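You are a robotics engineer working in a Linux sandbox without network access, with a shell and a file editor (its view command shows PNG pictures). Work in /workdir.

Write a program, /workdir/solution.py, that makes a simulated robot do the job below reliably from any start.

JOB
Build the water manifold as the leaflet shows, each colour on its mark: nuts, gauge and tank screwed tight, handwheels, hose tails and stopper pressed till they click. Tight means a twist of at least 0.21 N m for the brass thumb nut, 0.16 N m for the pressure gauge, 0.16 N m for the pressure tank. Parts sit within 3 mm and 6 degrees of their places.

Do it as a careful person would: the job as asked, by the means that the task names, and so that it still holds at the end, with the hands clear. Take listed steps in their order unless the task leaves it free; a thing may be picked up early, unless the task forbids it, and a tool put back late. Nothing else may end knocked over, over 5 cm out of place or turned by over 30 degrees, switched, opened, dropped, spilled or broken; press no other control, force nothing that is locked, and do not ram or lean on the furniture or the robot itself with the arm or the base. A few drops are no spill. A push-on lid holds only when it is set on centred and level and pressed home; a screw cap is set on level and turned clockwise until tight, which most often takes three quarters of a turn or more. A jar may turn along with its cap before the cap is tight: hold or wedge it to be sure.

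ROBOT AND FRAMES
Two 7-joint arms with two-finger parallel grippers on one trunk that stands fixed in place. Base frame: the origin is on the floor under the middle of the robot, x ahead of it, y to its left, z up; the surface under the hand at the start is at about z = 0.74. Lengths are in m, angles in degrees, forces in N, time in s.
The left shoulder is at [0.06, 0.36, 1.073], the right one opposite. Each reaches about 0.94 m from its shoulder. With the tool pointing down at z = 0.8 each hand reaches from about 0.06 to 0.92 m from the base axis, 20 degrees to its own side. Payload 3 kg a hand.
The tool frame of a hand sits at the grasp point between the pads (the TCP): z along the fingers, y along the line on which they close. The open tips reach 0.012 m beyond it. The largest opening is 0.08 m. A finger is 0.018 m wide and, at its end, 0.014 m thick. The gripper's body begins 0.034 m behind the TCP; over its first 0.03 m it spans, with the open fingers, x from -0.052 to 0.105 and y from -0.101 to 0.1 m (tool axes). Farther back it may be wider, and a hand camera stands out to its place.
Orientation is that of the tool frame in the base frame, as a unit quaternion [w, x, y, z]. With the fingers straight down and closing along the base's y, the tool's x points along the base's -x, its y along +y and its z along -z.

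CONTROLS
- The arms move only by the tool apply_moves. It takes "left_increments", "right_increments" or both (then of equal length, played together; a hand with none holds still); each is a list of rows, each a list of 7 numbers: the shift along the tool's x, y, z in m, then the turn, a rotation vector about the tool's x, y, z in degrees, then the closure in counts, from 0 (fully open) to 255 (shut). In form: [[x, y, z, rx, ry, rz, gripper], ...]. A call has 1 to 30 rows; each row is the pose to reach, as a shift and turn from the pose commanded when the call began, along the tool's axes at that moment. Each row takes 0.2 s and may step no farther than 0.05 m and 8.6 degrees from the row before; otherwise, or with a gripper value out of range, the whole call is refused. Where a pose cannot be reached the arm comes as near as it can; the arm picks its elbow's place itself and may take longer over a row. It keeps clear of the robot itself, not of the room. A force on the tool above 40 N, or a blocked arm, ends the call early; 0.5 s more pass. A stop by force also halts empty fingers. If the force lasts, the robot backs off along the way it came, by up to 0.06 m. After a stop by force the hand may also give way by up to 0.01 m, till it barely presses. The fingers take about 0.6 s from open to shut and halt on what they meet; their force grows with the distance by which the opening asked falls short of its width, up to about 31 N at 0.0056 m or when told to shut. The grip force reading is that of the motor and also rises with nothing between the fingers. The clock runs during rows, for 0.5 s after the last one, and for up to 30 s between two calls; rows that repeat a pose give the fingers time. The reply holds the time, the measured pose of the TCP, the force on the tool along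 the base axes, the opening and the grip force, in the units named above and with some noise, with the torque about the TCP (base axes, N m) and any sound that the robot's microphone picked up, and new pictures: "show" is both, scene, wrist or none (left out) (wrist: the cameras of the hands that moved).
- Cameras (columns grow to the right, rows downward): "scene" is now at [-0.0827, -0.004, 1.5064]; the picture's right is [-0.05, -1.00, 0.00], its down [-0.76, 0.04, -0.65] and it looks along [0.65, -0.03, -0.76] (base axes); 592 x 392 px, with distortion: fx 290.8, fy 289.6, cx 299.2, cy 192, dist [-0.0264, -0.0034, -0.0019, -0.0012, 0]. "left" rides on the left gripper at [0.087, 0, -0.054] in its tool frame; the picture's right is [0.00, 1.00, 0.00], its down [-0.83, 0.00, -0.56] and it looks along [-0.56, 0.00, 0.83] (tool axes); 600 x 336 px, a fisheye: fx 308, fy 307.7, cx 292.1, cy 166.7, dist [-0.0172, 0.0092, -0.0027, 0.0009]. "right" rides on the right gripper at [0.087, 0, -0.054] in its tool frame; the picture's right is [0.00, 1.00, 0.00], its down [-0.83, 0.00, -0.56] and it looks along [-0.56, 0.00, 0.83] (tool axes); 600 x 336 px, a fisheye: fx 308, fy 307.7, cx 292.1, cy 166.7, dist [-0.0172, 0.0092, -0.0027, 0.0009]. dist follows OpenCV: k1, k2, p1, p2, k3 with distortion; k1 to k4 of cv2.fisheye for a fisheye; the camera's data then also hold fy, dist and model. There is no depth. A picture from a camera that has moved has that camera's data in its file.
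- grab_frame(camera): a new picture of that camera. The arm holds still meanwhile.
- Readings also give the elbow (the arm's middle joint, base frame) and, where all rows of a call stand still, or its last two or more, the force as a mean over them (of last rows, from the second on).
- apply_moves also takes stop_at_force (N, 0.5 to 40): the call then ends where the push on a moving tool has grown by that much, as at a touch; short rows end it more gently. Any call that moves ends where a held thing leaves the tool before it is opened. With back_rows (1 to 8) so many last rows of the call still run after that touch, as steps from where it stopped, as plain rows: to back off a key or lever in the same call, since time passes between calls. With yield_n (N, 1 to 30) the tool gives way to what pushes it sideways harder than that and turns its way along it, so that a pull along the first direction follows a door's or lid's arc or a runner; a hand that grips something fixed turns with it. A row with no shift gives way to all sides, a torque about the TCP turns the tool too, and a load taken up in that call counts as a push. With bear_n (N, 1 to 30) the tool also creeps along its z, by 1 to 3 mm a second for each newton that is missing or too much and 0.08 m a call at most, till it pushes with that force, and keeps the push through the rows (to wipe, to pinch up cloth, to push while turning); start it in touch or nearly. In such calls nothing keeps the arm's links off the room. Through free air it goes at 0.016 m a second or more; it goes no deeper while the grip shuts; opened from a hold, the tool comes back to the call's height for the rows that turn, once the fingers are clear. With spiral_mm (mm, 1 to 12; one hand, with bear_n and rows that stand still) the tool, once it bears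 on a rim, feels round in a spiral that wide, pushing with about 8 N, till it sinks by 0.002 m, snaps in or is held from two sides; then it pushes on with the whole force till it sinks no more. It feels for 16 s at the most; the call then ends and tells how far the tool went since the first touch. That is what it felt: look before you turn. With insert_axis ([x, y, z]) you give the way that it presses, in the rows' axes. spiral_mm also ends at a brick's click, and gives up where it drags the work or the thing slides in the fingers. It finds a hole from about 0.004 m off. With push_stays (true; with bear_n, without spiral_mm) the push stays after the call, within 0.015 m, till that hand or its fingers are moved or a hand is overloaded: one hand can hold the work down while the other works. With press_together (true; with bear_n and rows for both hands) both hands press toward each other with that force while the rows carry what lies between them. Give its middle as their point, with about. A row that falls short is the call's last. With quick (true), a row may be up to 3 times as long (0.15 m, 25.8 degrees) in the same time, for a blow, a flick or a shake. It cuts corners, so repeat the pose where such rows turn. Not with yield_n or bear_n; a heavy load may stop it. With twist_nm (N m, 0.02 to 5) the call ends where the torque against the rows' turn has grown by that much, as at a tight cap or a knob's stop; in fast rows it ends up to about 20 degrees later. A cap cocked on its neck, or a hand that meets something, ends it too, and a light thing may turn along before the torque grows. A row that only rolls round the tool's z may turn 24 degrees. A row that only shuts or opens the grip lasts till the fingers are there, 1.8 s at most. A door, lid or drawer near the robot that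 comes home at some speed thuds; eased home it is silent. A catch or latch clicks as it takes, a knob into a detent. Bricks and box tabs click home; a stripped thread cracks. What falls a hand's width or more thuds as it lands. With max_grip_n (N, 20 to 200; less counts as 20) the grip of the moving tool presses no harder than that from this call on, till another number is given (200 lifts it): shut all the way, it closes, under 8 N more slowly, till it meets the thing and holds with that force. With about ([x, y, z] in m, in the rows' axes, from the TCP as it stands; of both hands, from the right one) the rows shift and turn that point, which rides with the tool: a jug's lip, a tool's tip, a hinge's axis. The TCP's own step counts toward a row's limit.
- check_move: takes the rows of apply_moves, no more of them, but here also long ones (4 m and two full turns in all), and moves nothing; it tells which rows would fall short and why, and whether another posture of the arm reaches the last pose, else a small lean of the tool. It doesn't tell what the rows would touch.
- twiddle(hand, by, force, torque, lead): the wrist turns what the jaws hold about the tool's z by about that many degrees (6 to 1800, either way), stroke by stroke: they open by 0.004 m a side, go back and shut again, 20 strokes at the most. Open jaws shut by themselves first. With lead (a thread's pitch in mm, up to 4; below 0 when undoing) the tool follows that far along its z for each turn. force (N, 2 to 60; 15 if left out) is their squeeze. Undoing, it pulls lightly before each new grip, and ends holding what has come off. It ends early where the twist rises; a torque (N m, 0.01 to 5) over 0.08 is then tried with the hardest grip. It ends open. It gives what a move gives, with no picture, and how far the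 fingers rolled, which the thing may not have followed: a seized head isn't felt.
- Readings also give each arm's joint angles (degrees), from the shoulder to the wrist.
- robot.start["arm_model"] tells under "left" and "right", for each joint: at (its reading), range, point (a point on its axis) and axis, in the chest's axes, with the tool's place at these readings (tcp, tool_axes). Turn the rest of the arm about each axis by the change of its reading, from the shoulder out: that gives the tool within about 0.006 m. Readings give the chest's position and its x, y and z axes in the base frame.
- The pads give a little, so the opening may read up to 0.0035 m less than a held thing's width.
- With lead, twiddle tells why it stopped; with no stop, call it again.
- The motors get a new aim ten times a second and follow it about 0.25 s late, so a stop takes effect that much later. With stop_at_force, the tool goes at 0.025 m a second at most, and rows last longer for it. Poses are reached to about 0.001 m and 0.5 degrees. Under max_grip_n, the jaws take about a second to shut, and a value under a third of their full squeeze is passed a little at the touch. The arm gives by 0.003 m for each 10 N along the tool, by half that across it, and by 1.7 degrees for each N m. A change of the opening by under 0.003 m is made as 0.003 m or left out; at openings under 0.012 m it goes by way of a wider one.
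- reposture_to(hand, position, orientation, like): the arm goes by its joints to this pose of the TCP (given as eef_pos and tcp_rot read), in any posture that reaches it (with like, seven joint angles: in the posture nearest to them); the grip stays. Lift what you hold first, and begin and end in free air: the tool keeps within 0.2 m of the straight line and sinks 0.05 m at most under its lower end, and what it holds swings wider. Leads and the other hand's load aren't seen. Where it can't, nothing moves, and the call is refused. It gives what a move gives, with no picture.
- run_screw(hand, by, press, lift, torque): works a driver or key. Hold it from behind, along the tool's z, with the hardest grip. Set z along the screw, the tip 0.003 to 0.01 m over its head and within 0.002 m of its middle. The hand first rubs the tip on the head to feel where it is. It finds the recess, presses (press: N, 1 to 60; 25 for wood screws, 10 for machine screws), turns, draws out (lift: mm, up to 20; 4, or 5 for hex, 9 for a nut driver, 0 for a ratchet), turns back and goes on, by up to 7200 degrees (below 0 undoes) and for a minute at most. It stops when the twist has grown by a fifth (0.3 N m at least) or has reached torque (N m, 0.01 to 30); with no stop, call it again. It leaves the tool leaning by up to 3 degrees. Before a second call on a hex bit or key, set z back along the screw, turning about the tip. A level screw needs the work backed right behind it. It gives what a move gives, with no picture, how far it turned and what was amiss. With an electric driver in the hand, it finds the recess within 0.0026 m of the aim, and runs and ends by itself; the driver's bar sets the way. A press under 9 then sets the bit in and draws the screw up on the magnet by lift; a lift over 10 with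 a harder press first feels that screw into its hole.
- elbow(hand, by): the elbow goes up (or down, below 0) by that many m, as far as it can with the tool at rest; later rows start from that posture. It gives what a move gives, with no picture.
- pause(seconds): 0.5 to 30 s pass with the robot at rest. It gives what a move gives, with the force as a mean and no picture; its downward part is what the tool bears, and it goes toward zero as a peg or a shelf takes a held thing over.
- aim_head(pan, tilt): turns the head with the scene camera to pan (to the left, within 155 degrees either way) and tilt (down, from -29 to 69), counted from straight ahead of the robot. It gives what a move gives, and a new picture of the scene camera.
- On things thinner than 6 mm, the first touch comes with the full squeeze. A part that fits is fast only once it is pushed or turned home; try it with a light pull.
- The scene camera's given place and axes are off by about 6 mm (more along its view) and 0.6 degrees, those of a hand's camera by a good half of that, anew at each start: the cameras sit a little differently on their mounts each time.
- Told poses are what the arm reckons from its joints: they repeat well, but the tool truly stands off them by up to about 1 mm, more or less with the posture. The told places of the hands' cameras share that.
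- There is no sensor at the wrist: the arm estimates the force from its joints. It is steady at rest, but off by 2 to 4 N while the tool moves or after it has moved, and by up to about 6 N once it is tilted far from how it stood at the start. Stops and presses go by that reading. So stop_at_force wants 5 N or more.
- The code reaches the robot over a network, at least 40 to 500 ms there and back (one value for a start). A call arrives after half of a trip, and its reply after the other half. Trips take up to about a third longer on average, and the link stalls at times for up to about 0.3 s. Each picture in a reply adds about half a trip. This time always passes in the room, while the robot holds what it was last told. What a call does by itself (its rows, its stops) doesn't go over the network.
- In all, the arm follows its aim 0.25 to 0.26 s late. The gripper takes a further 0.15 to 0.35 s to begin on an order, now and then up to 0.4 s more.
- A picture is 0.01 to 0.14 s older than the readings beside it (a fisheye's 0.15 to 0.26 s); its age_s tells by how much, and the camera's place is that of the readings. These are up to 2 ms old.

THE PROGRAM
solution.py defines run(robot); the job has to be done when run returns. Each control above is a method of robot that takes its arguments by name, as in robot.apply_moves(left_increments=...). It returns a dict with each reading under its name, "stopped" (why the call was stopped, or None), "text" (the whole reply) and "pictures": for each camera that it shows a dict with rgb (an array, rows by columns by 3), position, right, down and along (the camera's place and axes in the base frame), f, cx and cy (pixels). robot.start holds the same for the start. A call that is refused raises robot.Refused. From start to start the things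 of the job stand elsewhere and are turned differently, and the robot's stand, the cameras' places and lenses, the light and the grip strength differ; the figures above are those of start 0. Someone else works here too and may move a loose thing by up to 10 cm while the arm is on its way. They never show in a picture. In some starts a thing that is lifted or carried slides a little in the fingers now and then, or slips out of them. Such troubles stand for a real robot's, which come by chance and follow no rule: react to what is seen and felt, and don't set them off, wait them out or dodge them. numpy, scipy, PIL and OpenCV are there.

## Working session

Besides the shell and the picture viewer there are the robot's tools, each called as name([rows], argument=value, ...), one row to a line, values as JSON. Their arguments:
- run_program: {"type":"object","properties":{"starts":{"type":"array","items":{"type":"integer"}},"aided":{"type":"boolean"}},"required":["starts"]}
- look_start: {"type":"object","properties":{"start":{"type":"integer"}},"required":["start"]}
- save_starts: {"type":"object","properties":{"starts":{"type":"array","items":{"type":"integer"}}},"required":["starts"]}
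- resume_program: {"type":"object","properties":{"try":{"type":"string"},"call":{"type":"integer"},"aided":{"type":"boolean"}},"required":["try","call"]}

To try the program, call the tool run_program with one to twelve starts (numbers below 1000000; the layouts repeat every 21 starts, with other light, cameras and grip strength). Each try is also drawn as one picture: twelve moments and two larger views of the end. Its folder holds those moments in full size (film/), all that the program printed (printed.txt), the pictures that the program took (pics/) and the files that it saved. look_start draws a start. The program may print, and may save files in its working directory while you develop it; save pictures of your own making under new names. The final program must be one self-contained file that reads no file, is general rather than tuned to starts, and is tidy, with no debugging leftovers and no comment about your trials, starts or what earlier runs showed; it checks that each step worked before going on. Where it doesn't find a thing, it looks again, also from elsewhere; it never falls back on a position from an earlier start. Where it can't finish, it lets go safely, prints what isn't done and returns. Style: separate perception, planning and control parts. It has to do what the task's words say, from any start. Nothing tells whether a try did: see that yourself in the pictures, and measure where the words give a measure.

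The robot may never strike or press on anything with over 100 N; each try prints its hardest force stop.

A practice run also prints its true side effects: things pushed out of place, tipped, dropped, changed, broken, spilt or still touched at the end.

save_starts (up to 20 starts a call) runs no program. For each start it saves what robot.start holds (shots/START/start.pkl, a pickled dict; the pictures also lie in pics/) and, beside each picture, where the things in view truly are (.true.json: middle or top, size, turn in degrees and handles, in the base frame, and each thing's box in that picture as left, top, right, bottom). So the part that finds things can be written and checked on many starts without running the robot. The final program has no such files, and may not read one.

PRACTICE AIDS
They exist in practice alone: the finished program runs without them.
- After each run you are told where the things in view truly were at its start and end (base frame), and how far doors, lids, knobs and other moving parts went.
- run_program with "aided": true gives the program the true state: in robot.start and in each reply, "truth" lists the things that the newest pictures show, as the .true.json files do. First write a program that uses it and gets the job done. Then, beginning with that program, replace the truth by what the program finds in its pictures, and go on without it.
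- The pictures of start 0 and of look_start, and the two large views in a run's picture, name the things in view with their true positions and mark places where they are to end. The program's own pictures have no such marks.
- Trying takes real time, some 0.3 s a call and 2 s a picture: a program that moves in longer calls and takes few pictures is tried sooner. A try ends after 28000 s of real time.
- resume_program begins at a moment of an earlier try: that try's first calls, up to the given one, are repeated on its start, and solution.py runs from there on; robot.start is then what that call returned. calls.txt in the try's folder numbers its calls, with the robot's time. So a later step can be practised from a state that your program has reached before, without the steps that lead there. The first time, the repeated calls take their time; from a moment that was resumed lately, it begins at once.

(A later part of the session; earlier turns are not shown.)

```bash
cd /workdir; cat dev/src/30_views*
```

```text
# ======================================================================================
# Perception: pictures, colours and the fitting of shapes
# ======================================================================================

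USUAL_WHITE = np.array([200.0, 190, 175])


def sample(image, pixels):
    """The image at (column, row) positions, given in an array of rows and columns; zero outside it."""
    return cv2.remap(image, pixels.astype(np.float32), None, cv2.INTER_LINEAR)


def fill(canvas, pixels, value):
    hull = cv2.convexHull(np.clip(pixels * 16, -1e6, 1e6).astype(np.int32))
    cv2.fillConvexPoly(canvas, hull, value, shift=4)


def chroma(rgb):
    """Redness and yellowness, which hardly change with light and shade."""
    return -np.diff(np.log(rgb + 4.0), axis=-1)


def haze(image):
    small = cv2.resize(image, None, fx=1 / 8, fy=1 / 8, interpolation=cv2.INTER_AREA)
    return cv2.resize(cv2.GaussianBlur(small, (0, 0), 3), image.shape[::-1])


def colour_odds(rgb, white):
    """For each colour, from -1 (surely not) to 1 (surely), given how the camera shows the block's top."""
    smooth = cv2.GaussianBlur(rgb, (0, 0), 0.6)
    redness, yellowness = np.moveaxis(chroma(smooth) - chroma(white), -1, 0).astype(np.float32)
    light = smooth[..., 0] / np.float32(white[0])
    red = expit((redness - 0.48 - 0.2 * np.maximum(yellowness - 0.2, 0)) / 0.04)
    blue = expit((-0.27 - yellowness - 0.5 * redness) / 0.04)
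    brass = expit((yellowness - 0.7) / 0.05) * (1 - red)
    grey = expit((0.2 - yellowness - 0.5 * redness) / 0.03) * (1 - blue)
    brown = np.clip(1 - red - blue - brass - grey, 1e-4, 1)
    ground = haze(brown * light) / haze(brown)
    dark = expit((np.minimum(0.45, 0.8 * ground) - light) / 0.03)
    sooty = expit((0.5 - light / ground) / 0.04) * expit((0.36 - redness) / 0.03)
    black = np.maximum(grey * dark + brown * sooty, expit((0.36 - light / ground) / 0.03) * brass)
    black *= 1 - cv2.dilate(blue, np.ones((5, 5)))
    bright = expit((light / ground - 1.03) / 0.03)
    brass = np.maximum(brass, bright * expit((yellowness - 0.26 - 2.8 * redness) / 0.04) * expit((yellowness - 0.1) / 0.03))
    brass = np.maximum(brass, bright * cv2.morphologyEx(brass, cv2.MORPH_CLOSE, np.ones((9, 9))))
    fringe = cv2.dilate(brass * (1 - black), np.ones((5, 5))) * cv2.dilate(np.maximum(grey * (1 - dark), blue), np.ones((5, 5)))
    brass = np.maximum(brass, fringe * brown)
    wood = expit((0.14 + 1.3 * redness - yellowness) / 0.025)
    chances = [red, blue, brass, black, grey * (1 - dark), grey, brown * wood, brown * (1 - wood), 1 - grey]
    return 2 * np.stack(chances, -1) - 1


class View:
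    """A picture of a wrist camera, with the state of its arm."""

    def __init__(self, picture, side, joints, tool, gap):
        self.rgb, self.side, self.joints, self.told_tool, self.gap = picture["rgb"], side, joints, tool, gap
        self.focal, self.middle = np.array([picture["f"], picture["fy"]]), np.array([picture["cx"], picture["cy"]])
        self.distortion = np.r_[picture["dist"][::-1], 1]
        self.told = Pose(picture["position"], axes_from(picture["along"], picture["down"]))
        self.pose, self.tool, self.white = self.told, tool, USUAL_WHITE

    def calibrate(self, calibration):
        deflection = calibration.deflection(self.joints)
        self.pose, self.tool = deflection @ self.told @ calibration.mount, deflection @ self.told_tool @ calibration.fingers
        if self.white is not calibration.white:
            self.white = calibration.white
            self.__dict__.pop("odds", None)
        return self

    def project(self, points):
        local = self.pose.local(points)
        off_axis = norm(local[..., :2])[..., None] + 1e-12
        angle = np.minimum(np.arctan2(off_axis, local[..., 2:]), 1.6)
        return self.middle + self.focal * angle * np.polyval(self.distortion, angle ** 2) * local[..., :2] / off_axis

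    @cached_property
    def open(self):
        """1 where the picture shows the scene, 0 at its rim and on the fingers."""
        rows, columns = np.indices(self.rgb.shape[:2])
        mask = (np.hypot(columns - self.middle[0], rows - self.middle[1]) < 1.02 * self.focal[0]).astype(np.uint8)
        for corners in box_corners(hand_boxes(self.gap)[:FINGER_BOXES]):
            fill(mask, self.project(self.tool.apply(corners)), 0)
        return cv2.erode(mask, np.ones((7, 7), np.uint8), borderValue=0).astype(np.float32)

    @cached_property
    def odds(self):
        return colour_odds(self.shades, self.white) * self.open[..., None]

    @cached_property
    def shades(self):
        return self.rgb.astype(np.float32)

    def shows(self, points):
        return sample(self.open, self.project(np.reshape(points, (1, -1, 3))))[0] > 0.5

    def steepness(self, point):
        return angle_between(self.pose.p - point, UP)


class Lens:
    """An ideal camera at `eye` that is aimed at `target`; its picture is in metres at the target."""

    def __init__(self, eye, target):
        self.eye, self.distance = eye, norm(target - eye)
        self.pose = Pose(eye, swing(UP, target - eye))

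    def project(self, points):
        local = self.pose.local(points)
        return self.distance * local[..., :2] / np.maximum(local[..., 2:], 0.05 * self.distance)

    def back_to_front(self, body):
        eye = body.pose.local(self.eye)
        level = [abs(np.clip(eye[2], solid.bounds[0][2], solid.bounds[1][2]) - eye[2]) for solid in body.kind.solids]
        return [body.kind.solids[i] for i in np.argsort(level, kind="stable")[::-1]]

    def neighbours(self, bodies, radius):
        """The solids of other bodies near the target in the picture, each with its body and its picture."""
        for body in bodies:
            depth = self.pose.local(body.centre)[2]
            if depth > 2 * body.kind.radius and norm(self.project(body.centre)) > radius + 2 * body.kind.radius * self.distance / depth:
                continue
            for solid in body.kind.solids:
                points = body.pose.apply(solid.corners if len(solid.corners) > 8 or depth > 2 * body.kind.radius else solid.skin)
                points = points[unit(points - self.eye) @ self.pose.z > 0.2]
                if len(points) > 2:
                    yield body, solid, self.project(points)

    def may_hide(self, body, solid, points):
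        """Whether the solid lies nearer to the eye than each of the points."""
        eye, points = body.pose.local(self.eye), body.pose.local(points)
        nearest = np.clip(points, *solid.bounds)
        return ((points - nearest) * (eye - nearest)).sum(-1) < 0


def hull_of(flat):
    """Indices of the convex hull of flat points, and the outward normal of the edge after each."""
    ring = cv2.convexHull((flat / MM).astype(np.float32), returnPoints=False)[:, 0]
    edges = unit(flat[np.roll(ring, -1)] - flat[ring])
    return ring, edges[:, ::-1] * [1, -1]


def outside_by(flat, points):
    """How far each point lies outside the convex hull of the flat points (negative inside)."""
    ring, normals = hull_of(flat)
    return (points @ normals.T - (flat[ring] * normals).sum(1)).max(1)


def outline(body, eye, others=(), spacing=1.5 * MM):
    """Points on the body's visible colour borders, their tangents, the colour within and the body's own colour beyond, or -1."""
    lens = Lens(eye, body.centre)
    spacing = max(spacing, body.kind.radius / 60)
    solids = lens.back_to_front(body)
    corners = [body.pose.apply(solid.corners) for solid in solids]
    flats = [lens.project(points) for points in corners]
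    found = []
    for i, solid in enumerate(solids):
        ring, normals = hull_of(flats[i])
        start, step = corners[i][ring], corners[i][np.roll(ring, -1)] - corners[i][ring]
        lengths = norm(step) * norm(np.cross(unit(step), unit(start - eye))) + 1e-9
        along = np.arange(spacing / 2, lengths.sum(), spacing)
        edge = np.searchsorted(np.cumsum(lengths), along)
        points = start[edge] + step[edge] * (1 - (np.cumsum(lengths)[edge] - along) / lengths[edge])[:, None]
        flat, beyond = lens.project(points), np.full(len(points), -1)
        for behind, solid_behind in zip(flats[:i], solids):
            beyond[outside_by(behind, flat + 0.5 * MM * normals[edge]) < 0] = solid_behind.colour
        keep = beyond != solid.colour
        for screen in flats[i + 1:]:
            keep &= outside_by(screen, flat) > 0.5 * MM
        found.append((points[keep], unit(step[edge])[keep], np.full(keep.sum(), solid.colour), beyond[keep]))
    columns = [np.concatenate(column) for column in zip(*found)]
    points, flat, keep = columns[0], lens.project(columns[0]), np.ones(len(columns[0]), bool)
    for other, solid, screen in lens.neighbours(others, body.kind.radius):
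        if (behind := lens.may_hide(other, solid, points)).any():
            keep &= ~behind | (outside_by(screen, flat) > 0.5 * MM)
    return [column[keep] for column in columns]


@dataclass
class Borders:
    """How far a view shows a border off each point of an outline (in pixels), and how sure that is.

    `slopes` tells how each point moves towards its border as the body shifts and turns about its centre.
    """
    slopes: np.ndarray
    offsets: np.ndarray
    weights: np.ndarray

    @staticmethod
    def joined(many):
        return Borders(*(np.concatenate(column) for column in zip(*((b.slopes, b.offsets, b.weights) for b in many))))

    def step(self, scale, stiffness, moved):
        """The change that best meets the borders, against a spring that is already stretched by `moved`."""
        step, spring = np.zeros(len(moved)), stiffness.T @ stiffness
        for _ in range(5):
            trust = self.weights / (1 + ((self.offsets - self.slopes @ step) / scale) ** 2)
            step = np.linalg.solve(self.slopes.T @ (trust[:, None] * self.slopes) + spring,
                                   self.slopes.T @ (trust * self.offsets) - spring @ moved)
        return step

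    def judge(self, body, step):
        tolerance = 0.75 + 0.4 * MM * norm(self.slopes[:, :3])
        misses = np.where(self.weights > 0.3, np.minimum(np.abs(self.offsets - self.slopes @ step) / tolerance, 1), 1)
        met = int((misses < 1).sum())
        return Fit(body, met / max(len(misses), 1), met, misses.mean() if met else 1.0)


class Scan:
    """Lines across an outline in a view; they reach so many pixels to each side, from within to without."""

    SPAN = 6   # half pixels on either side of a step that are compared

    def __init__(self, view, points, tangents, reach):
        pixels = view.project(points)
        normals = unit(view.project(points + 0.1 * MM * tangents) - pixels)[:, ::-1] * [1, -1]
        steps = np.arange(-2 * reach - self.SPAN, 2 * reach + self.SPAN + 1) / 2
        self.lines, self.index = pixels[:, None] + steps[:, None] * normals[:, None], np.arange(self.SPAN, len(steps) - self.SPAN)
        self.steps, self.each = steps[self.index], np.arange(len(points))
        moves = [view.project(points + 0.1 * MM * direction) - pixels for direction in np.eye(3)]
        self.slopes = (np.stack(moves, 1) * normals[:, None]).sum(2) / (0.1 * MM)

    def fall(self, profiles, span=SPAN):
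        """By how much the profiles along the lines fall at each step."""
        return sum(profiles[:, self.index - k] - profiles[:, self.index + k] for k in range(1, span + 1)) / span

    def peaks(self, merit):
        """The best step of each line, its offset in pixels, and whether the merit truly peaks there."""
        best = np.clip(merit.argmax(1), 1, len(self.index) - 2)
        before, peak, after = (merit[self.each, best + k] for k in (-1, 0, 1))
        offsets = self.steps[best] + 0.25 * np.clip((after - before) / np.maximum(2 * peak - before - after, 1e-6), -1, 1)
        return best, offsets, peak >= np.maximum(before, after)


def find_borders(view, body, reach, others=()):
    """Looks up to `reach` pixels to each side of the outline: by colour, and over a short reach by sharpness."""
    points, tangents, within, beyond = outline(body, view.pose.p, others)
    if not len(points):
        return Borders(np.zeros((0, 6)), np.zeros(0), np.zeros(0))
    scan = Scan(view, points, tangents, reach)
    shades, odds = sample(view.shades, scan.lines), sample(view.odds, scan.lines)
    contrast = np.maximum(scan.fall(odds[scan.each, :, within]), -scan.fall(odds[scan.each, :, beyond]) * (beyond[:, None] >= 0)) / 2
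    if body.kind is PLATE:   # it may lie over things of its own grey
        contrast = np.maximum(contrast, np.minimum(2 * np.abs(scan.fall(np.log(shades.mean(2) + 20))), 0.5))
    merit = contrast * (1 - 0.3 * (scan.steps / reach) ** 2) if reach > 2 else norm(scan.fall(shades, 2))
    best, offsets, peaked = scan.peaks(merit)
    weights = np.clip(2.5 * contrast[scan.each, best] - 0.25, 0, 1) * peaked
    shown = sample(view.open, scan.lines[:, [scan.SPAN - 2, scan.lines.shape[1] // 2, 1 - scan.SPAN]]).min(1) > 0.9
    return Borders(np.hstack([scan.slopes, np.cross(points - body.centre, scan.slopes)])[shown], offsets[shown], weights[shown])


@dataclass
class Fit:
    body: Body
    agreement: float   # the share of the outline that lies on a border in the pictures
    support: int       # the number of outline points that do
    error: float       # how far the outline lies off them, from 0 to 1


SWELL = 0.4   # pixels by which glare and blur may widen a whole outline
FREE = (0.02, 0.02, 0.02, 30, 30, 30)
FLAT = (0.05, 0.05, 1e-5, 0.005, 0.005, 30)
RESTING = (0.02, 0.02, 0.1 * MM, 0.005, 0.005, 20)
AT_HEIGHT = (0.02, 0.02, 0.1 * MM, 5, 5, 20)
UNROLLED = (0.02, 0.02, 0.02, 0.005, 30, 30)
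TOUCH_UP = (2 * MM, 2 * MM, 0.1 * MM, 0.2, 0.2, 2)
NUDGED = (3 * MM, 3 * MM, 0.5 * MM, 0.005, 0.005, 0.5)
IN_HAND = (0.7 * MM, 1 * MM, 0.7 * MM, 0.5, 1, 0.5)
SLID_IN_HAND = (2 * MM, 1 * MM, 2 * MM, 5, 8, 2)
IN_SLOT = (0.2 * MM, 0.2 * MM, 5 * MM, 0.1, 0.1, 0.1)


def springs(leeway):
    return 1 / np.r_[leeway[:3], np.radians(leeway[3:])]


def fit_pose(body, views, reaches=(6, 4, 3, 2, 2), leeway=FREE, axes=np.eye(3), others=()):
    """Moves the body until its outline meets the views; `leeway` limits shifts and turns along `axes`."""
    stiffness = block_diag(springs(leeway)[:, None] * np.kron(np.eye(2), axes.T), 1 / SWELL)
    start, moved = body, np.zeros(6)
    for reach in reaches:
        borders = Borders.joined([find_borders(view, body, reach, others) for view in views])
        borders.slopes = np.column_stack([borders.slopes, np.ones(len(borders.slopes))])
        step = borders.step(0.4 * reach, stiffness, np.r_[moved, 0])
        moved += step[:6]
        body = Body(body.kind, start.pose.turned(spun(moved[3:]), start.centre).shifted(moved[:3]), tuple(views))
    return borders.judge(body, step)


class Chip:
    """An undistorted cut-out of a view round a point, without what other bodies hide or account for."""

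    def __init__(self, view, centre, radius, others, cell=1.5 * MM, hiding=True):
        self.lens, self.cell, self.half = Lens(view.pose.p, centre), cell, int(radius / cell)
        span = np.arange(-self.half, self.half + 1) * cell
        self.points = self.lens.pose.apply(np.stack([*np.meshgrid(span, span), np.full((len(span),) * 2, self.lens.distance)], -1))
        self.odds = np.ascontiguousarray(np.moveaxis(sample(view.odds, view.project(self.points)), -1, 0))
        masks = np.zeros((len(self.odds) + 1, *self.odds.shape[1:]), np.uint8)
        for body, solid, flat in self.lens.neighbours(others, 1.5 * radius):
            accounted = range(HOLE) if body.kind is LEAFLET else {solid.colour, BLACK, PALE, GREY}
            for channel in [-1] if hiding and self.lens.may_hide(body, solid, centre) else accounted:
                fill(masks[channel], self.half + flat / cell, 1)
        masks = np.array([cv2.dilate(mask, np.ones((3, 3), np.uint8)) for mask in masks]) > 0
        self.odds[masks[-1] | masks[:-1] & (self.odds > 0)] = 0

    def project(self, points):
        return self.half + self.lens.project(points) / self.cell

    def paint(self, body):
        """The body's colours in this picture, without their blurred borders."""
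        canvas = np.full(self.odds.shape[1:], 255, np.uint8)
        for solid in self.lens.back_to_front(body):
            fill(canvas, self.project(body.pose.apply(solid.corners)), solid.colour)
        cross = cv2.getStructuringElement(cv2.MORPH_CROSS, (3, 3))
        canvas[cv2.morphologyEx(canvas, cv2.MORPH_GRADIENT, cross) > 0] = 255
        return canvas

    def evidence(self, body):
        """The colour odds summed over the body's picture, the area of it that shows and its whole area, in square mm."""
        canvas = self.paint(body)
        rows, columns = np.nonzero(canvas != 255)
        odds = self.odds[canvas[rows, columns], rows, columns]
        return (self.cell / MM) ** 2 * np.array([odds.sum(), np.count_nonzero(odds), len(odds)])

    def evidence_when_shifted(self, body, shifts):
        """The same sum, with the body shifted in the picture by each of `shifts`."""
        canvas = self.paint(body)
        left, top, width, height = cv2.boundingRect((canvas != 255).astype(np.uint8))
        cut = canvas[top:top + height, left:left + width]
        response = sum(cv2.matchTemplate(self.odds[colour], (cut == colour).astype(np.float32), cv2.TM_CCORR)
                       for colour in body.kind.colours)
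        return (self.cell / MM) ** 2 * sample(response, shifts + [left, top])

    def blobs(self):
        """The area, colour and middle of each patch in a part's colour."""
        for colour in (RED, BLUE, BRASS, BLACK, PALE):
            mask = cv2.morphologyEx((self.odds[colour] > 0.3).astype(np.uint8), cv2.MORPH_OPEN, np.ones((3, 3), np.uint8))
            _, labels, stats, _ = cv2.connectedComponentsWithStats(mask)
            for label, area in enumerate(stats[1:, 4] * (self.cell / MM) ** 2, 1):
                yield area, colour, self.points[labels == label].mean(0)


class FloorPlan:
    """The colour odds on a level plane, from the views that look most steeply on each spot."""

    def __init__(self, views, height, middle, half_size, cell=3 * MM):
        self.cell = cell
        self.corner = np.r_[np.subtract(middle[:2], half_size), height]
        rows, columns = np.indices((2 * np.array(half_size)[::-1] / cell).astype(int))
        self.points = self.corner + np.stack([columns, rows, 0 * rows], -1) * cell
        total, weight = 0, 1e-9
        for view in views:
            pixels = view.project(self.points)
            steep = (unit(view.pose.p - self.points)[..., 2:] ** 10).astype(np.float32)
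            total = total + steep * sample(view.odds, pixels)
            weight = weight + steep * sample(view.open, pixels)[..., None]
        self.odds = (total / weight).astype(np.float32)

    def match(self, patches, yaws):
        """Where a flat pattern of (colour, weight, corners) fits best: its pose, and its mean odds."""
        best = (-np.inf, None)
        for yaw in yaws:
            turned = [(corners @ turn(UP, yaw).T)[:, :2] / self.cell for _, _, corners in patches]
            low, high = np.floor(np.vstack(turned).min(0)), np.ceil(np.vstack(turned).max(0))
            templates = {colour: np.zeros((high - low + 1).astype(int)[::-1], np.float32) for colour, _, _ in patches}
            for (colour, weight, _), flat in zip(patches, turned):
                fill(templates[colour], flat - low, weight)
            response = sum(cv2.matchTemplate(np.ascontiguousarray(self.odds[..., colour]), template, cv2.TM_CCORR)
                           for colour, template in templates.items())
            _, peak, _, place = cv2.minMaxLoc(response / sum(np.abs(t).sum() for t in templates.values()))
            if peak > best[0]:
                best = (peak, flat_pose(self.corner + np.r_[place - low, 0] * self.cell, yaw))
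        return best[1], best[0]
```

```bash
cd /workdir; cat dev/src/40_scene*
```

```text
# ======================================================================================
# Perception: the cameras' errors, the furniture and the parts
# ======================================================================================

BOARD_TOP = BENCH_HEIGHT + BOARD_HEIGHT
BLOCK_TOP = BOARD_TOP + BLOCK_HEIGHT


class Calibration:
    """How far one arm's camera, joints and fingers truly stand off their told places, and how it shows white."""

    SPRINGS = np.r_[springs([4 * MM] * 3 + [0.5] * 3), 1 / np.radians([0.1] * 7)]

    def __init__(self, chain):
        self.chain, self.errors, self.fingers, self.white = chain, np.zeros(13), Pose(), USUAL_WHITE

    @property
    def mount(self):
        return Pose(self.errors[:3], spun(self.errors[3:6]))

    def deflection(self, joints):
        return self.chain.deflection(joints, self.errors[6:])

    def slopes(self, view, centre):
        """The camera's shift and turn about `centre` for each of the errors."""
        _, _, axes, points = self.chain.forward(view.joints[None])
        axes, points = np.vstack([view.pose.R.T, axes[0]]), np.vstack([[view.pose.p] * 3, points[0]])
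        return np.vstack([np.hstack([view.pose.R.T, np.zeros((3, 3))]), np.hstack([np.cross(axes, centre - points), axes])]).T

    def learn_white(self, views, block):
        line = block.apply([[x * MM, 4 * MM, 0] for x in range(-140, 141, 10)])
        self.white = np.median(np.vstack([sample(v.shades, v.project(line[None]))[0][v.shows(line)] for v in views]), 0)

    def learn_fingers(self, views):
        """Fits the dark pads of the open hand to what stays the same in all its views."""
        view, light = views[0], np.sqrt(np.median([view.rgb for view in views], 0).mean(2)).astype(np.float32)
        edges = PAD_EDGES + view.gap / 2 * LEFT
        edges = view.tool.apply(np.vstack([edges, edges[:, ::-1] * [1, -1, 1]]))
        points = np.linspace(edges[:, 0], edges[:, 1], 6)
        tangents, shift = np.tile(unit(edges[:, 1] - edges[:, 0]), (len(points), 1)), np.zeros(3)
        for reach in (9, 5, 3):
            scan = Scan(view, np.vstack(points) + shift, tangents, reach)
            _, offsets, peaked = scan.peaks(-scan.fall(sample(light, scan.lines), 2))
            shift += Borders(scan.slopes, offsets, peaked).step(0.2 * reach, np.eye(3) / (2 * MM), shift)
        self.fingers = self.fingers.shifted(shift @ view.tool.R)
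        say("fingers", view.side, self.fingers.p / MM)  #DBG


def calibrate(calibrations, views, block):
    """Fits the errors of both arms and the block's pose to the block's marks in the views."""
    start, moved = Body(MARKS, block), np.zeros(6 + 2 * 13)
    stiffness = np.diag(np.r_[springs((0.05, 0.05, 0.3 * MM, 0.01, 0.01, 30)), Calibration.SPRINGS, Calibration.SPRINGS])
    marks = start
    for reach in (10, 7, 4, 2, 2):
        many = []
        for view in views:
            borders = find_borders(view, marks, reach)
            own = -borders.slopes @ calibrations[view.side].slopes(view, marks.centre)
            many.append(replace(borders, slopes=np.hstack([borders.slopes, *(own * (side == view.side) for side in SIDES)])))
        borders = Borders.joined(many)
        step = borders.step(0.4 * reach, stiffness, moved)
        moved += step
        marks = Body(MARKS, block.turned(spun(moved[3:6]), start.centre).shifted(moved[:3]))
        for side, errors in zip(SIDES, moved[6:].reshape(2, 13)):
            calibrations[side].errors = errors.copy()
            if reach == 7:
                calibrations[side].learn_white([view for view in views if view.side == side], marks.pose)
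        for view in views:
            view.calibrate(calibrations[view.side])
    return borders.judge(marks, step)


def rectangle(x, y):
    return np.array(list(itertools.product(x, y, [0]))) * MM


def find_block(views):
    """The block's rough pose by the pattern of its marks, or None."""
    top = rectangle((-150, 150), (-55, 52))
    marks = [solid for solid in MARKS.solids if solid.colour in (RED, BLUE)]
    pattern = [(RED, -0.15, top), (BLUE, -0.15, top), (GREY, 0.15, top),
               *((solid.colour, 1, solid.corners) for solid in marks), *((GREY, 0, solid.corners) for solid in marks)]
    plan = FloorPlan(views, BLOCK_TOP, (0.55, 0), (0.35, 0.5), cell=4 * MM)
    pose, _ = plan.match(pattern, range(0, 360, 6))
    pose, score = plan.match(pattern, heading(pose.x) + np.arange(-4, 5))
    say("block", round(score, 2))  #DBG
    return pose if score > 0.25 else None


def find_board(views, block):
    """The board's pose by its rim, or None."""
    pattern = [(BENCH, 1, rectangle((-445, 445), (-185, 190))), (BENCH, -1, rectangle((-420, 420), (-165, 165))),
               (BENCH, 0, rectangle((-395, 395), (-145, 140)))]
    pose, score = FloorPlan(views, BOARD_TOP, block.p, (0.4, 0.65), cell=4 * MM).match(pattern, np.arange(-120, -60, 2))
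    say("board", round(score, 2))  #DBG
    return fit_pose(Body(BOARD, pose), views, (8, 5, 3), FLAT, others=[Body(BLOCK, block)]).body.pose if score > 0.15 else None


def find_leaflet(views, board):
    """The leaflet's pose by its lower edge, or None."""
    pattern = [(GREY, -1, rectangle((-240, 240), (-20, 20))), (GREY, 1, rectangle((-210, 210), (0, 20)))]
    plan = FloorPlan(views, BENCH_HEIGHT + 4 * MM, board.apply([0, 0.27, 0]), (0.15, 0.45), cell=4 * MM)
    pose, score = plan.match(pattern, np.arange(-115, -65, 2))
    sheet = Body(LEAFLET, pose @ Pose(R=turn(AHEAD, LEAFLET_SLOPE)))
    say("leaflet", round(score, 2))  #DBG
    return fit_pose(sheet, views, (10, 6, 3), FLAT).body.pose if score > 0.3 else None


class Scene:
    """What is known of the workplace: the furniture, the loose parts and the slots that are filled."""

    ZONE = ((-0.56, 0.56), (-0.23, 0.42))

    def __init__(self, block, board, leaflet, filled):
        self.block, self.board, self.leaflet = block, board, leaflet
        self.filled, self.loose = filled, []

    def installed(self, slot):
        return Body(slot.kind.installed, slot.pose(self.block, slot.kind.seated))

    def bodies(self, *without):
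        """Everything that stands on the bench, without the given loose parts and slots."""
        back_sheet = self.leaflet.turned(turn(UP, 180), self.leaflet.apply(2 * LEAFLET.middle))
        return [Body(BLOCK, self.block), Body(HOLDERS, self.board), Body(LEAFLET, self.leaflet), Body(LEAFLET, back_sheet),
                *(self.installed(slot) for slot in self.filled if slot not in without),
                *(body for body in self.loose if body not in without)]

    def floor(self, points):
        """The height of bench, board or block under each point."""
        def over(pose, solid):
            local = pose.local(points)[..., :2]
            return ((local > solid.bounds[0][:2]) & (local < solid.bounds[1][:2])).all(-1)
        return np.select([over(self.block, BLOCK.solids[1]), over(self.board, BOARD.solids[0])], [BLOCK_TOP, BOARD_TOP], BENCH_HEIGHT)

    def in_zone(self, point):
        return all(low < value < high for value, (low, high) in zip(self.board.local(point), self.ZONE))

    def missing(self):
        """The kinds of which not every piece is accounted for."""
        known = [thing.kind for thing in self.loose + self.filled]
        return [kind for kind in [PLATE, *ROUND_PARTS] if known.count(kind) < kind.count]


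def resting(kind, axes, spot, floor):
    """A body with these axes that has its middle over `spot` and its lowest point at height `floor`."""
    lowest = ((kind.skin - kind.middle) @ axes[2]).min()
    return Body(kind, Pose(np.r_[spot[:2], floor - lowest] - axes @ kind.middle, axes))


def best_views(views, point, count):
    """The views that show the point from nearest and most steeply."""
    rim = point + circle(0.025, 0, 6)
    merits = [view.shows(rim).mean() ** 2 * unit(view.pose.p - point)[2] / norm(view.pose.p - point) for view in views]
    return [views[i] for i in np.argsort(merits)[::-1][:count] if merits[i] > 0.35 * max(merits)]


def blobs_in(views, scene, known):
    """The patches of colour that no known body accounts for, the largest first."""
    found = []
    for view in views:
        nadir = np.r_[view.pose.p[:2], BOARD_TOP + 15 * MM]
        chip = Chip(view, nadir, 1.3 * norm(view.pose.p - nadir), known, cell=2.5 * MM, hiding=False)
        found += [(area * unit(view.pose.p - point)[2] ** 2, colour, point) for area, colour, point in chip.blobs()
                  if 90 < area < 8000 and scene.in_zone(point)]
    return sorted(found, key=lambda blob: -blob[0])


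def weigh(body, chips):
    """The evidence for the body in square mm, and its share of what could show of the body."""
    evidence, shown, whole = sum(chip.evidence(body) for chip in chips)
    return evidence, evidence / max(shown, 0.3 * whole, 1)


def floor_gap(body, scene):
    return np.percentile(body.skin[:, 2] - scene.floor(body.skin), 1)


def plausibility(body, scene):
    """Less than 1 for a body that floats, sinks into the floor, stands on its head or leans."""
    gap = floor_gap(body, scene)
    leans = min(abs(body.tilt - tilt) for tilt in body.kind.rests) > (0.5 if body.kind.length < 0.02 or body.tilt < 30 else 15)
    return (0.7 + 0.3 * np.exp(-(gap / (2.5 * MM)) ** 2)) * (0.85 if body.tilt > 110 else 1) * (0.8 if leans else 1)


def guesses_at(kinds, centre, floor, chips):
    """The few ways in which parts of these kinds would best explain the colours round a spot."""
    span = np.arange(-27, 28, 1.5)
    shifts = np.array(list(itertools.product(span, span, (0, -9, 8)))) * MM
    moves = [(chip.project(centre + shifts) - chip.half)[None] for chip in chips]
    scored = []
    for kind in kinds:
        for tilt in kind.rests + kind.leans:
            for yaw in range(0, 360, 360 if tilt % 180 == 0 else 15 if kind.length > 0.02 else 45):
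                body = resting(kind, turn(UP, yaw) @ turn(LEFT, tilt), centre, floor)
                sums = sum(chip.evidence_when_shifted(body, move)[0] for chip, move in zip(chips, moves))
                scored.append((sums.max() * (1 if tilt in kind.rests else 0.85), Body(kind, body.pose.shifted(shifts[sums.argmax()]))))
    scored.sort(key=lambda guess: -guess[0])
    guesses = []
    for score, body in scored:
        distinct = not any(body.kind is other.kind and angle_between(body.pose.z, other.pose.z) < 35 for other in guesses)
        upright = body.kind is scored[0][1].kind and body.tilt < 1
        if score > 0.6 * scored[0][0] > 0 and (upright or distinct and len(guesses) < 4):
            guesses.append(body)
    return guesses


def identify(kinds, spot, views, scene, known):
    """The part of these kinds that best explains the views round a spot, or None."""
    centre = np.r_[spot[:2], scene.floor(spot) + 18 * MM]
    views = best_views(views, centre, 4)
    if not views:
        return None
    chips = [Chip(view, centre, 0.035 + max(kind.radius for kind in kinds), known) for view in views]
    fits = []
    for guess in guesses_at(kinds, centre, scene.floor(spot), chips):
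        fits.append(fit_pose(guess, views, others=known))
        free = fits[-1].body
        if (gap := floor_gap(free, scene)) < -MM:
            fits[-1] = fit_pose(Body(free.kind, free.pose.shifted(-gap * UP)), views, (4, 3, 2, 2), AT_HEIGHT, others=known)
        if round(guess.tilt) in guess.kind.rests:
            flat = resting(guess.kind, turn(UP, heading(free.pose.z)) @ turn(LEFT, guess.tilt), free.centre, scene.floor(free.centre))
            fits.append(fit_pose(flat, views, (4, 3, 2, 2), RESTING, others=known))
    results = [(weigh(fit.body, chips), fit) for fit in fits]
    results = [(evidence * (1 - fit.error) * plausibility(fit.body, scene), share, fit) for (evidence, share), fit in results]
    if not results:
        return None
    _, share, fit = max(results, key=lambda result: result[0])
    fit.body.note = (share, fit.agreement, fit.error, [(r[2].body.kind.name, round(r[2].body.tilt), round(heading(r[2].body.pose.z)), round(r[0])) for r in results])  #DBG
    return fit.body if share > 0.37 and fit.agreement > 0.35 else None


def find_plate(scene, views):
    """The keeper plate, where the views show it lying loose, or None."""
    pattern = [(GREY, -0.5, rectangle((-165, 165), (-28, 28))), (GREY, 1, rectangle((-149, 149), (-16, 16)))]
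    plan = FloorPlan(views, BOARD_TOP + 13 * MM, scene.board.p, (0.4, 0.6), cell=4 * MM)
    pose, score = plan.match(pattern, range(0, 180, 3))
    fit = fit_pose(Body(PLATE, pose.shifted(-5 * MM * UP)), views, leeway=UNROLLED, axes=pose.R, others=scene.bodies())
    say("plate", round(score, 2), round(fit.agreement, 2), fit.body.pose.p, fit.body.tilt)  #DBG
    return fit.body if score > 0.4 and fit.agreement > 0.4 else None


def find_parts(scene, views):
    """Adds to the scene the missing parts that the views show."""
    if PLATE in scene.missing() and (plate := find_plate(scene, views)):
        scene.loose.append(plate)
    failed = []
    for _ in range(3):
        before = len(scene.loose)
        for _, colour, spot in blobs_in(views, scene, scene.bodies()) if scene.missing() else ():
            kinds = [kind for kind in scene.missing() if colour in kind.colours]
            explained = any(norm(body.skin[:, :2] - spot[:2]).min() < 0.02 for body in scene.loose[before:])
            if kinds and not explained and not any(colour == c and norm(spot - p) < 0.012 for c, p in failed):
                body = identify(kinds, spot, views, scene, scene.bodies())
                if body and norm((body.centre - spot)[:2]) > 0.015:
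                    body = identify(kinds, body.centre, views, scene, scene.bodies())
                if body:
                    scene.loose.append(body)
                else:
                    failed.append((colour, spot))
        if len(scene.loose) == before:
            break


def share_in(view, body, others):
    """How well the view bears the body out, from -1 to 1; about 0 where it does not show the body's place."""
    if view.pose.local(body.centre)[2] < 0.03 or not view.shows(body.skin[::20]).any():
        return 0.0
    return weigh(body, [Chip(view, body.centre, 1.3 * body.kind.radius, others)])[1]


def forget_moved(scene, views):
    """Takes the loose parts out of the scene that the views no longer show in their places; returns them."""
    moved = []
    for body in scene.loose:
        clear = [view for view in views if view.steepness(body.centre) < 55 and view.shows(body.skin[::20]).mean() > 0.6]
        if clear and max(share_in(view, body, scene.bodies(body)) for view in clear) < -0.1:
            moved.append(body)
    scene.loose = [body for body in scene.loose if body not in moved]
    return moved


def confirm(body, view, scene):
    """The loose part as a close view shows it, or None if it is not there."""
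    others = scene.bodies(body)
    if body.kind is not PLATE:
        body = identify([body.kind], body.centre, [view, *body.views[:3]], scene, others)
    if body is None:
        return None
    fit = fit_pose(body, [view], (4, 3, 2, 2), TOUCH_UP, others=others)
    say("confirm", body.kind.name, "ag %.2f share %.2f" % (fit.agreement, share_in(view, fit.body, others)), "shift", (fit.body.centre - body.centre) / MM)  #DBG
    return replace(fit.body, views=body.views) if fit.agreement > 0.35 and share_in(view, fit.body, others) > 0.3 else None


def see_load(load, views):
    """Where the views show a held part to be in the hand; the first view is the holder's own."""
    tool, body = views[0].tool, Body(load.kind, views[0].tool @ load.pose)
    firm = fit_pose(body, views, (8, 5, 3, 2, 2), IN_HAND, tool.R)
    slid = fit_pose(body, views, (18, 12, 8, 6, 4, 3, 2, 2), SLID_IN_HAND, tool.R)
    fit = slid if slid.error < firm.error - 0.17 and slid.support > 12 else firm
    say("load", load.kind.name, "firm %.2f slid %.2f ag %.2f n %d" % (firm.error, slid.error, fit.agreement, fit.support), "was", load.pose.p / MM, load.pose.z, "is", tool.local(fit.body.pose.p) / MM, fit.body.pose.z @ tool.R)  #DBG
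    return replace(load, pose=tool.inverse() @ fit.body.pose) if fit.agreement > 0.35 else load


def fit_marks(scene, block, views, leeway, held=()):
    """The block's marks fitted to the views, leaving out what the parts hide of them."""
    marks = Body(MARKS, block.shifted((BLOCK_TOP - block.p[2]) * UP))
    others = [*held, *(Body(slot.kind.installed, slot.pose(marks.pose, slot.kind.seated)) for slot in scene.filled)]
    fit = fit_pose(marks, views, (8, 5, 3, 2, 2), leeway, others=others)
    if fit.agreement < 0.75:
        fit = min(fit, fit_pose(marks, views, (24, 16, 10, 6, 4, 2, 2), leeway, others=others), key=lambda fit: fit.error)
    return fit


def follow_block(scene, views, held=()):
    """Brings the block's pose up to date; tells whether the views show its marks about where they were."""
    fit = fit_marks(scene, scene.block, views, NUDGED, held)
    say("block ag %.2f n %d" % (fit.agreement, fit.support), (fit.body.pose.p - scene.block.p) / MM, round(wrap(heading(fit.body.pose.x) - heading(scene.block.x)), 2))  #DBG
    if found := fit.agreement > 0.5 and fit.support > 15:
        scene.block = fit.body.pose
    return found


def height_in_slot(slot, views, scene):
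    """How far above its seat the views show the slot's part to be, or None if it is not there."""
    seated, others = scene.installed(slot), [scene.installed(other) for other in scene.filled if other.y != slot.y or other.x != slot.x]
    fit = fit_pose(seated, views, (10, 6, 4, 2, 2), IN_SLOT, others=others)
    share = max(share_in(view, fit.body, others) for view in views)
    say("slot", str(slot), "ag %.2f n %d share %.2f" % (fit.agreement, fit.support, share), (fit.body.pose.p - seated.pose.p) / MM)  #DBG
    return fit.body.pose.p[2] - seated.pose.p[2] if share > 0.1 else None
```

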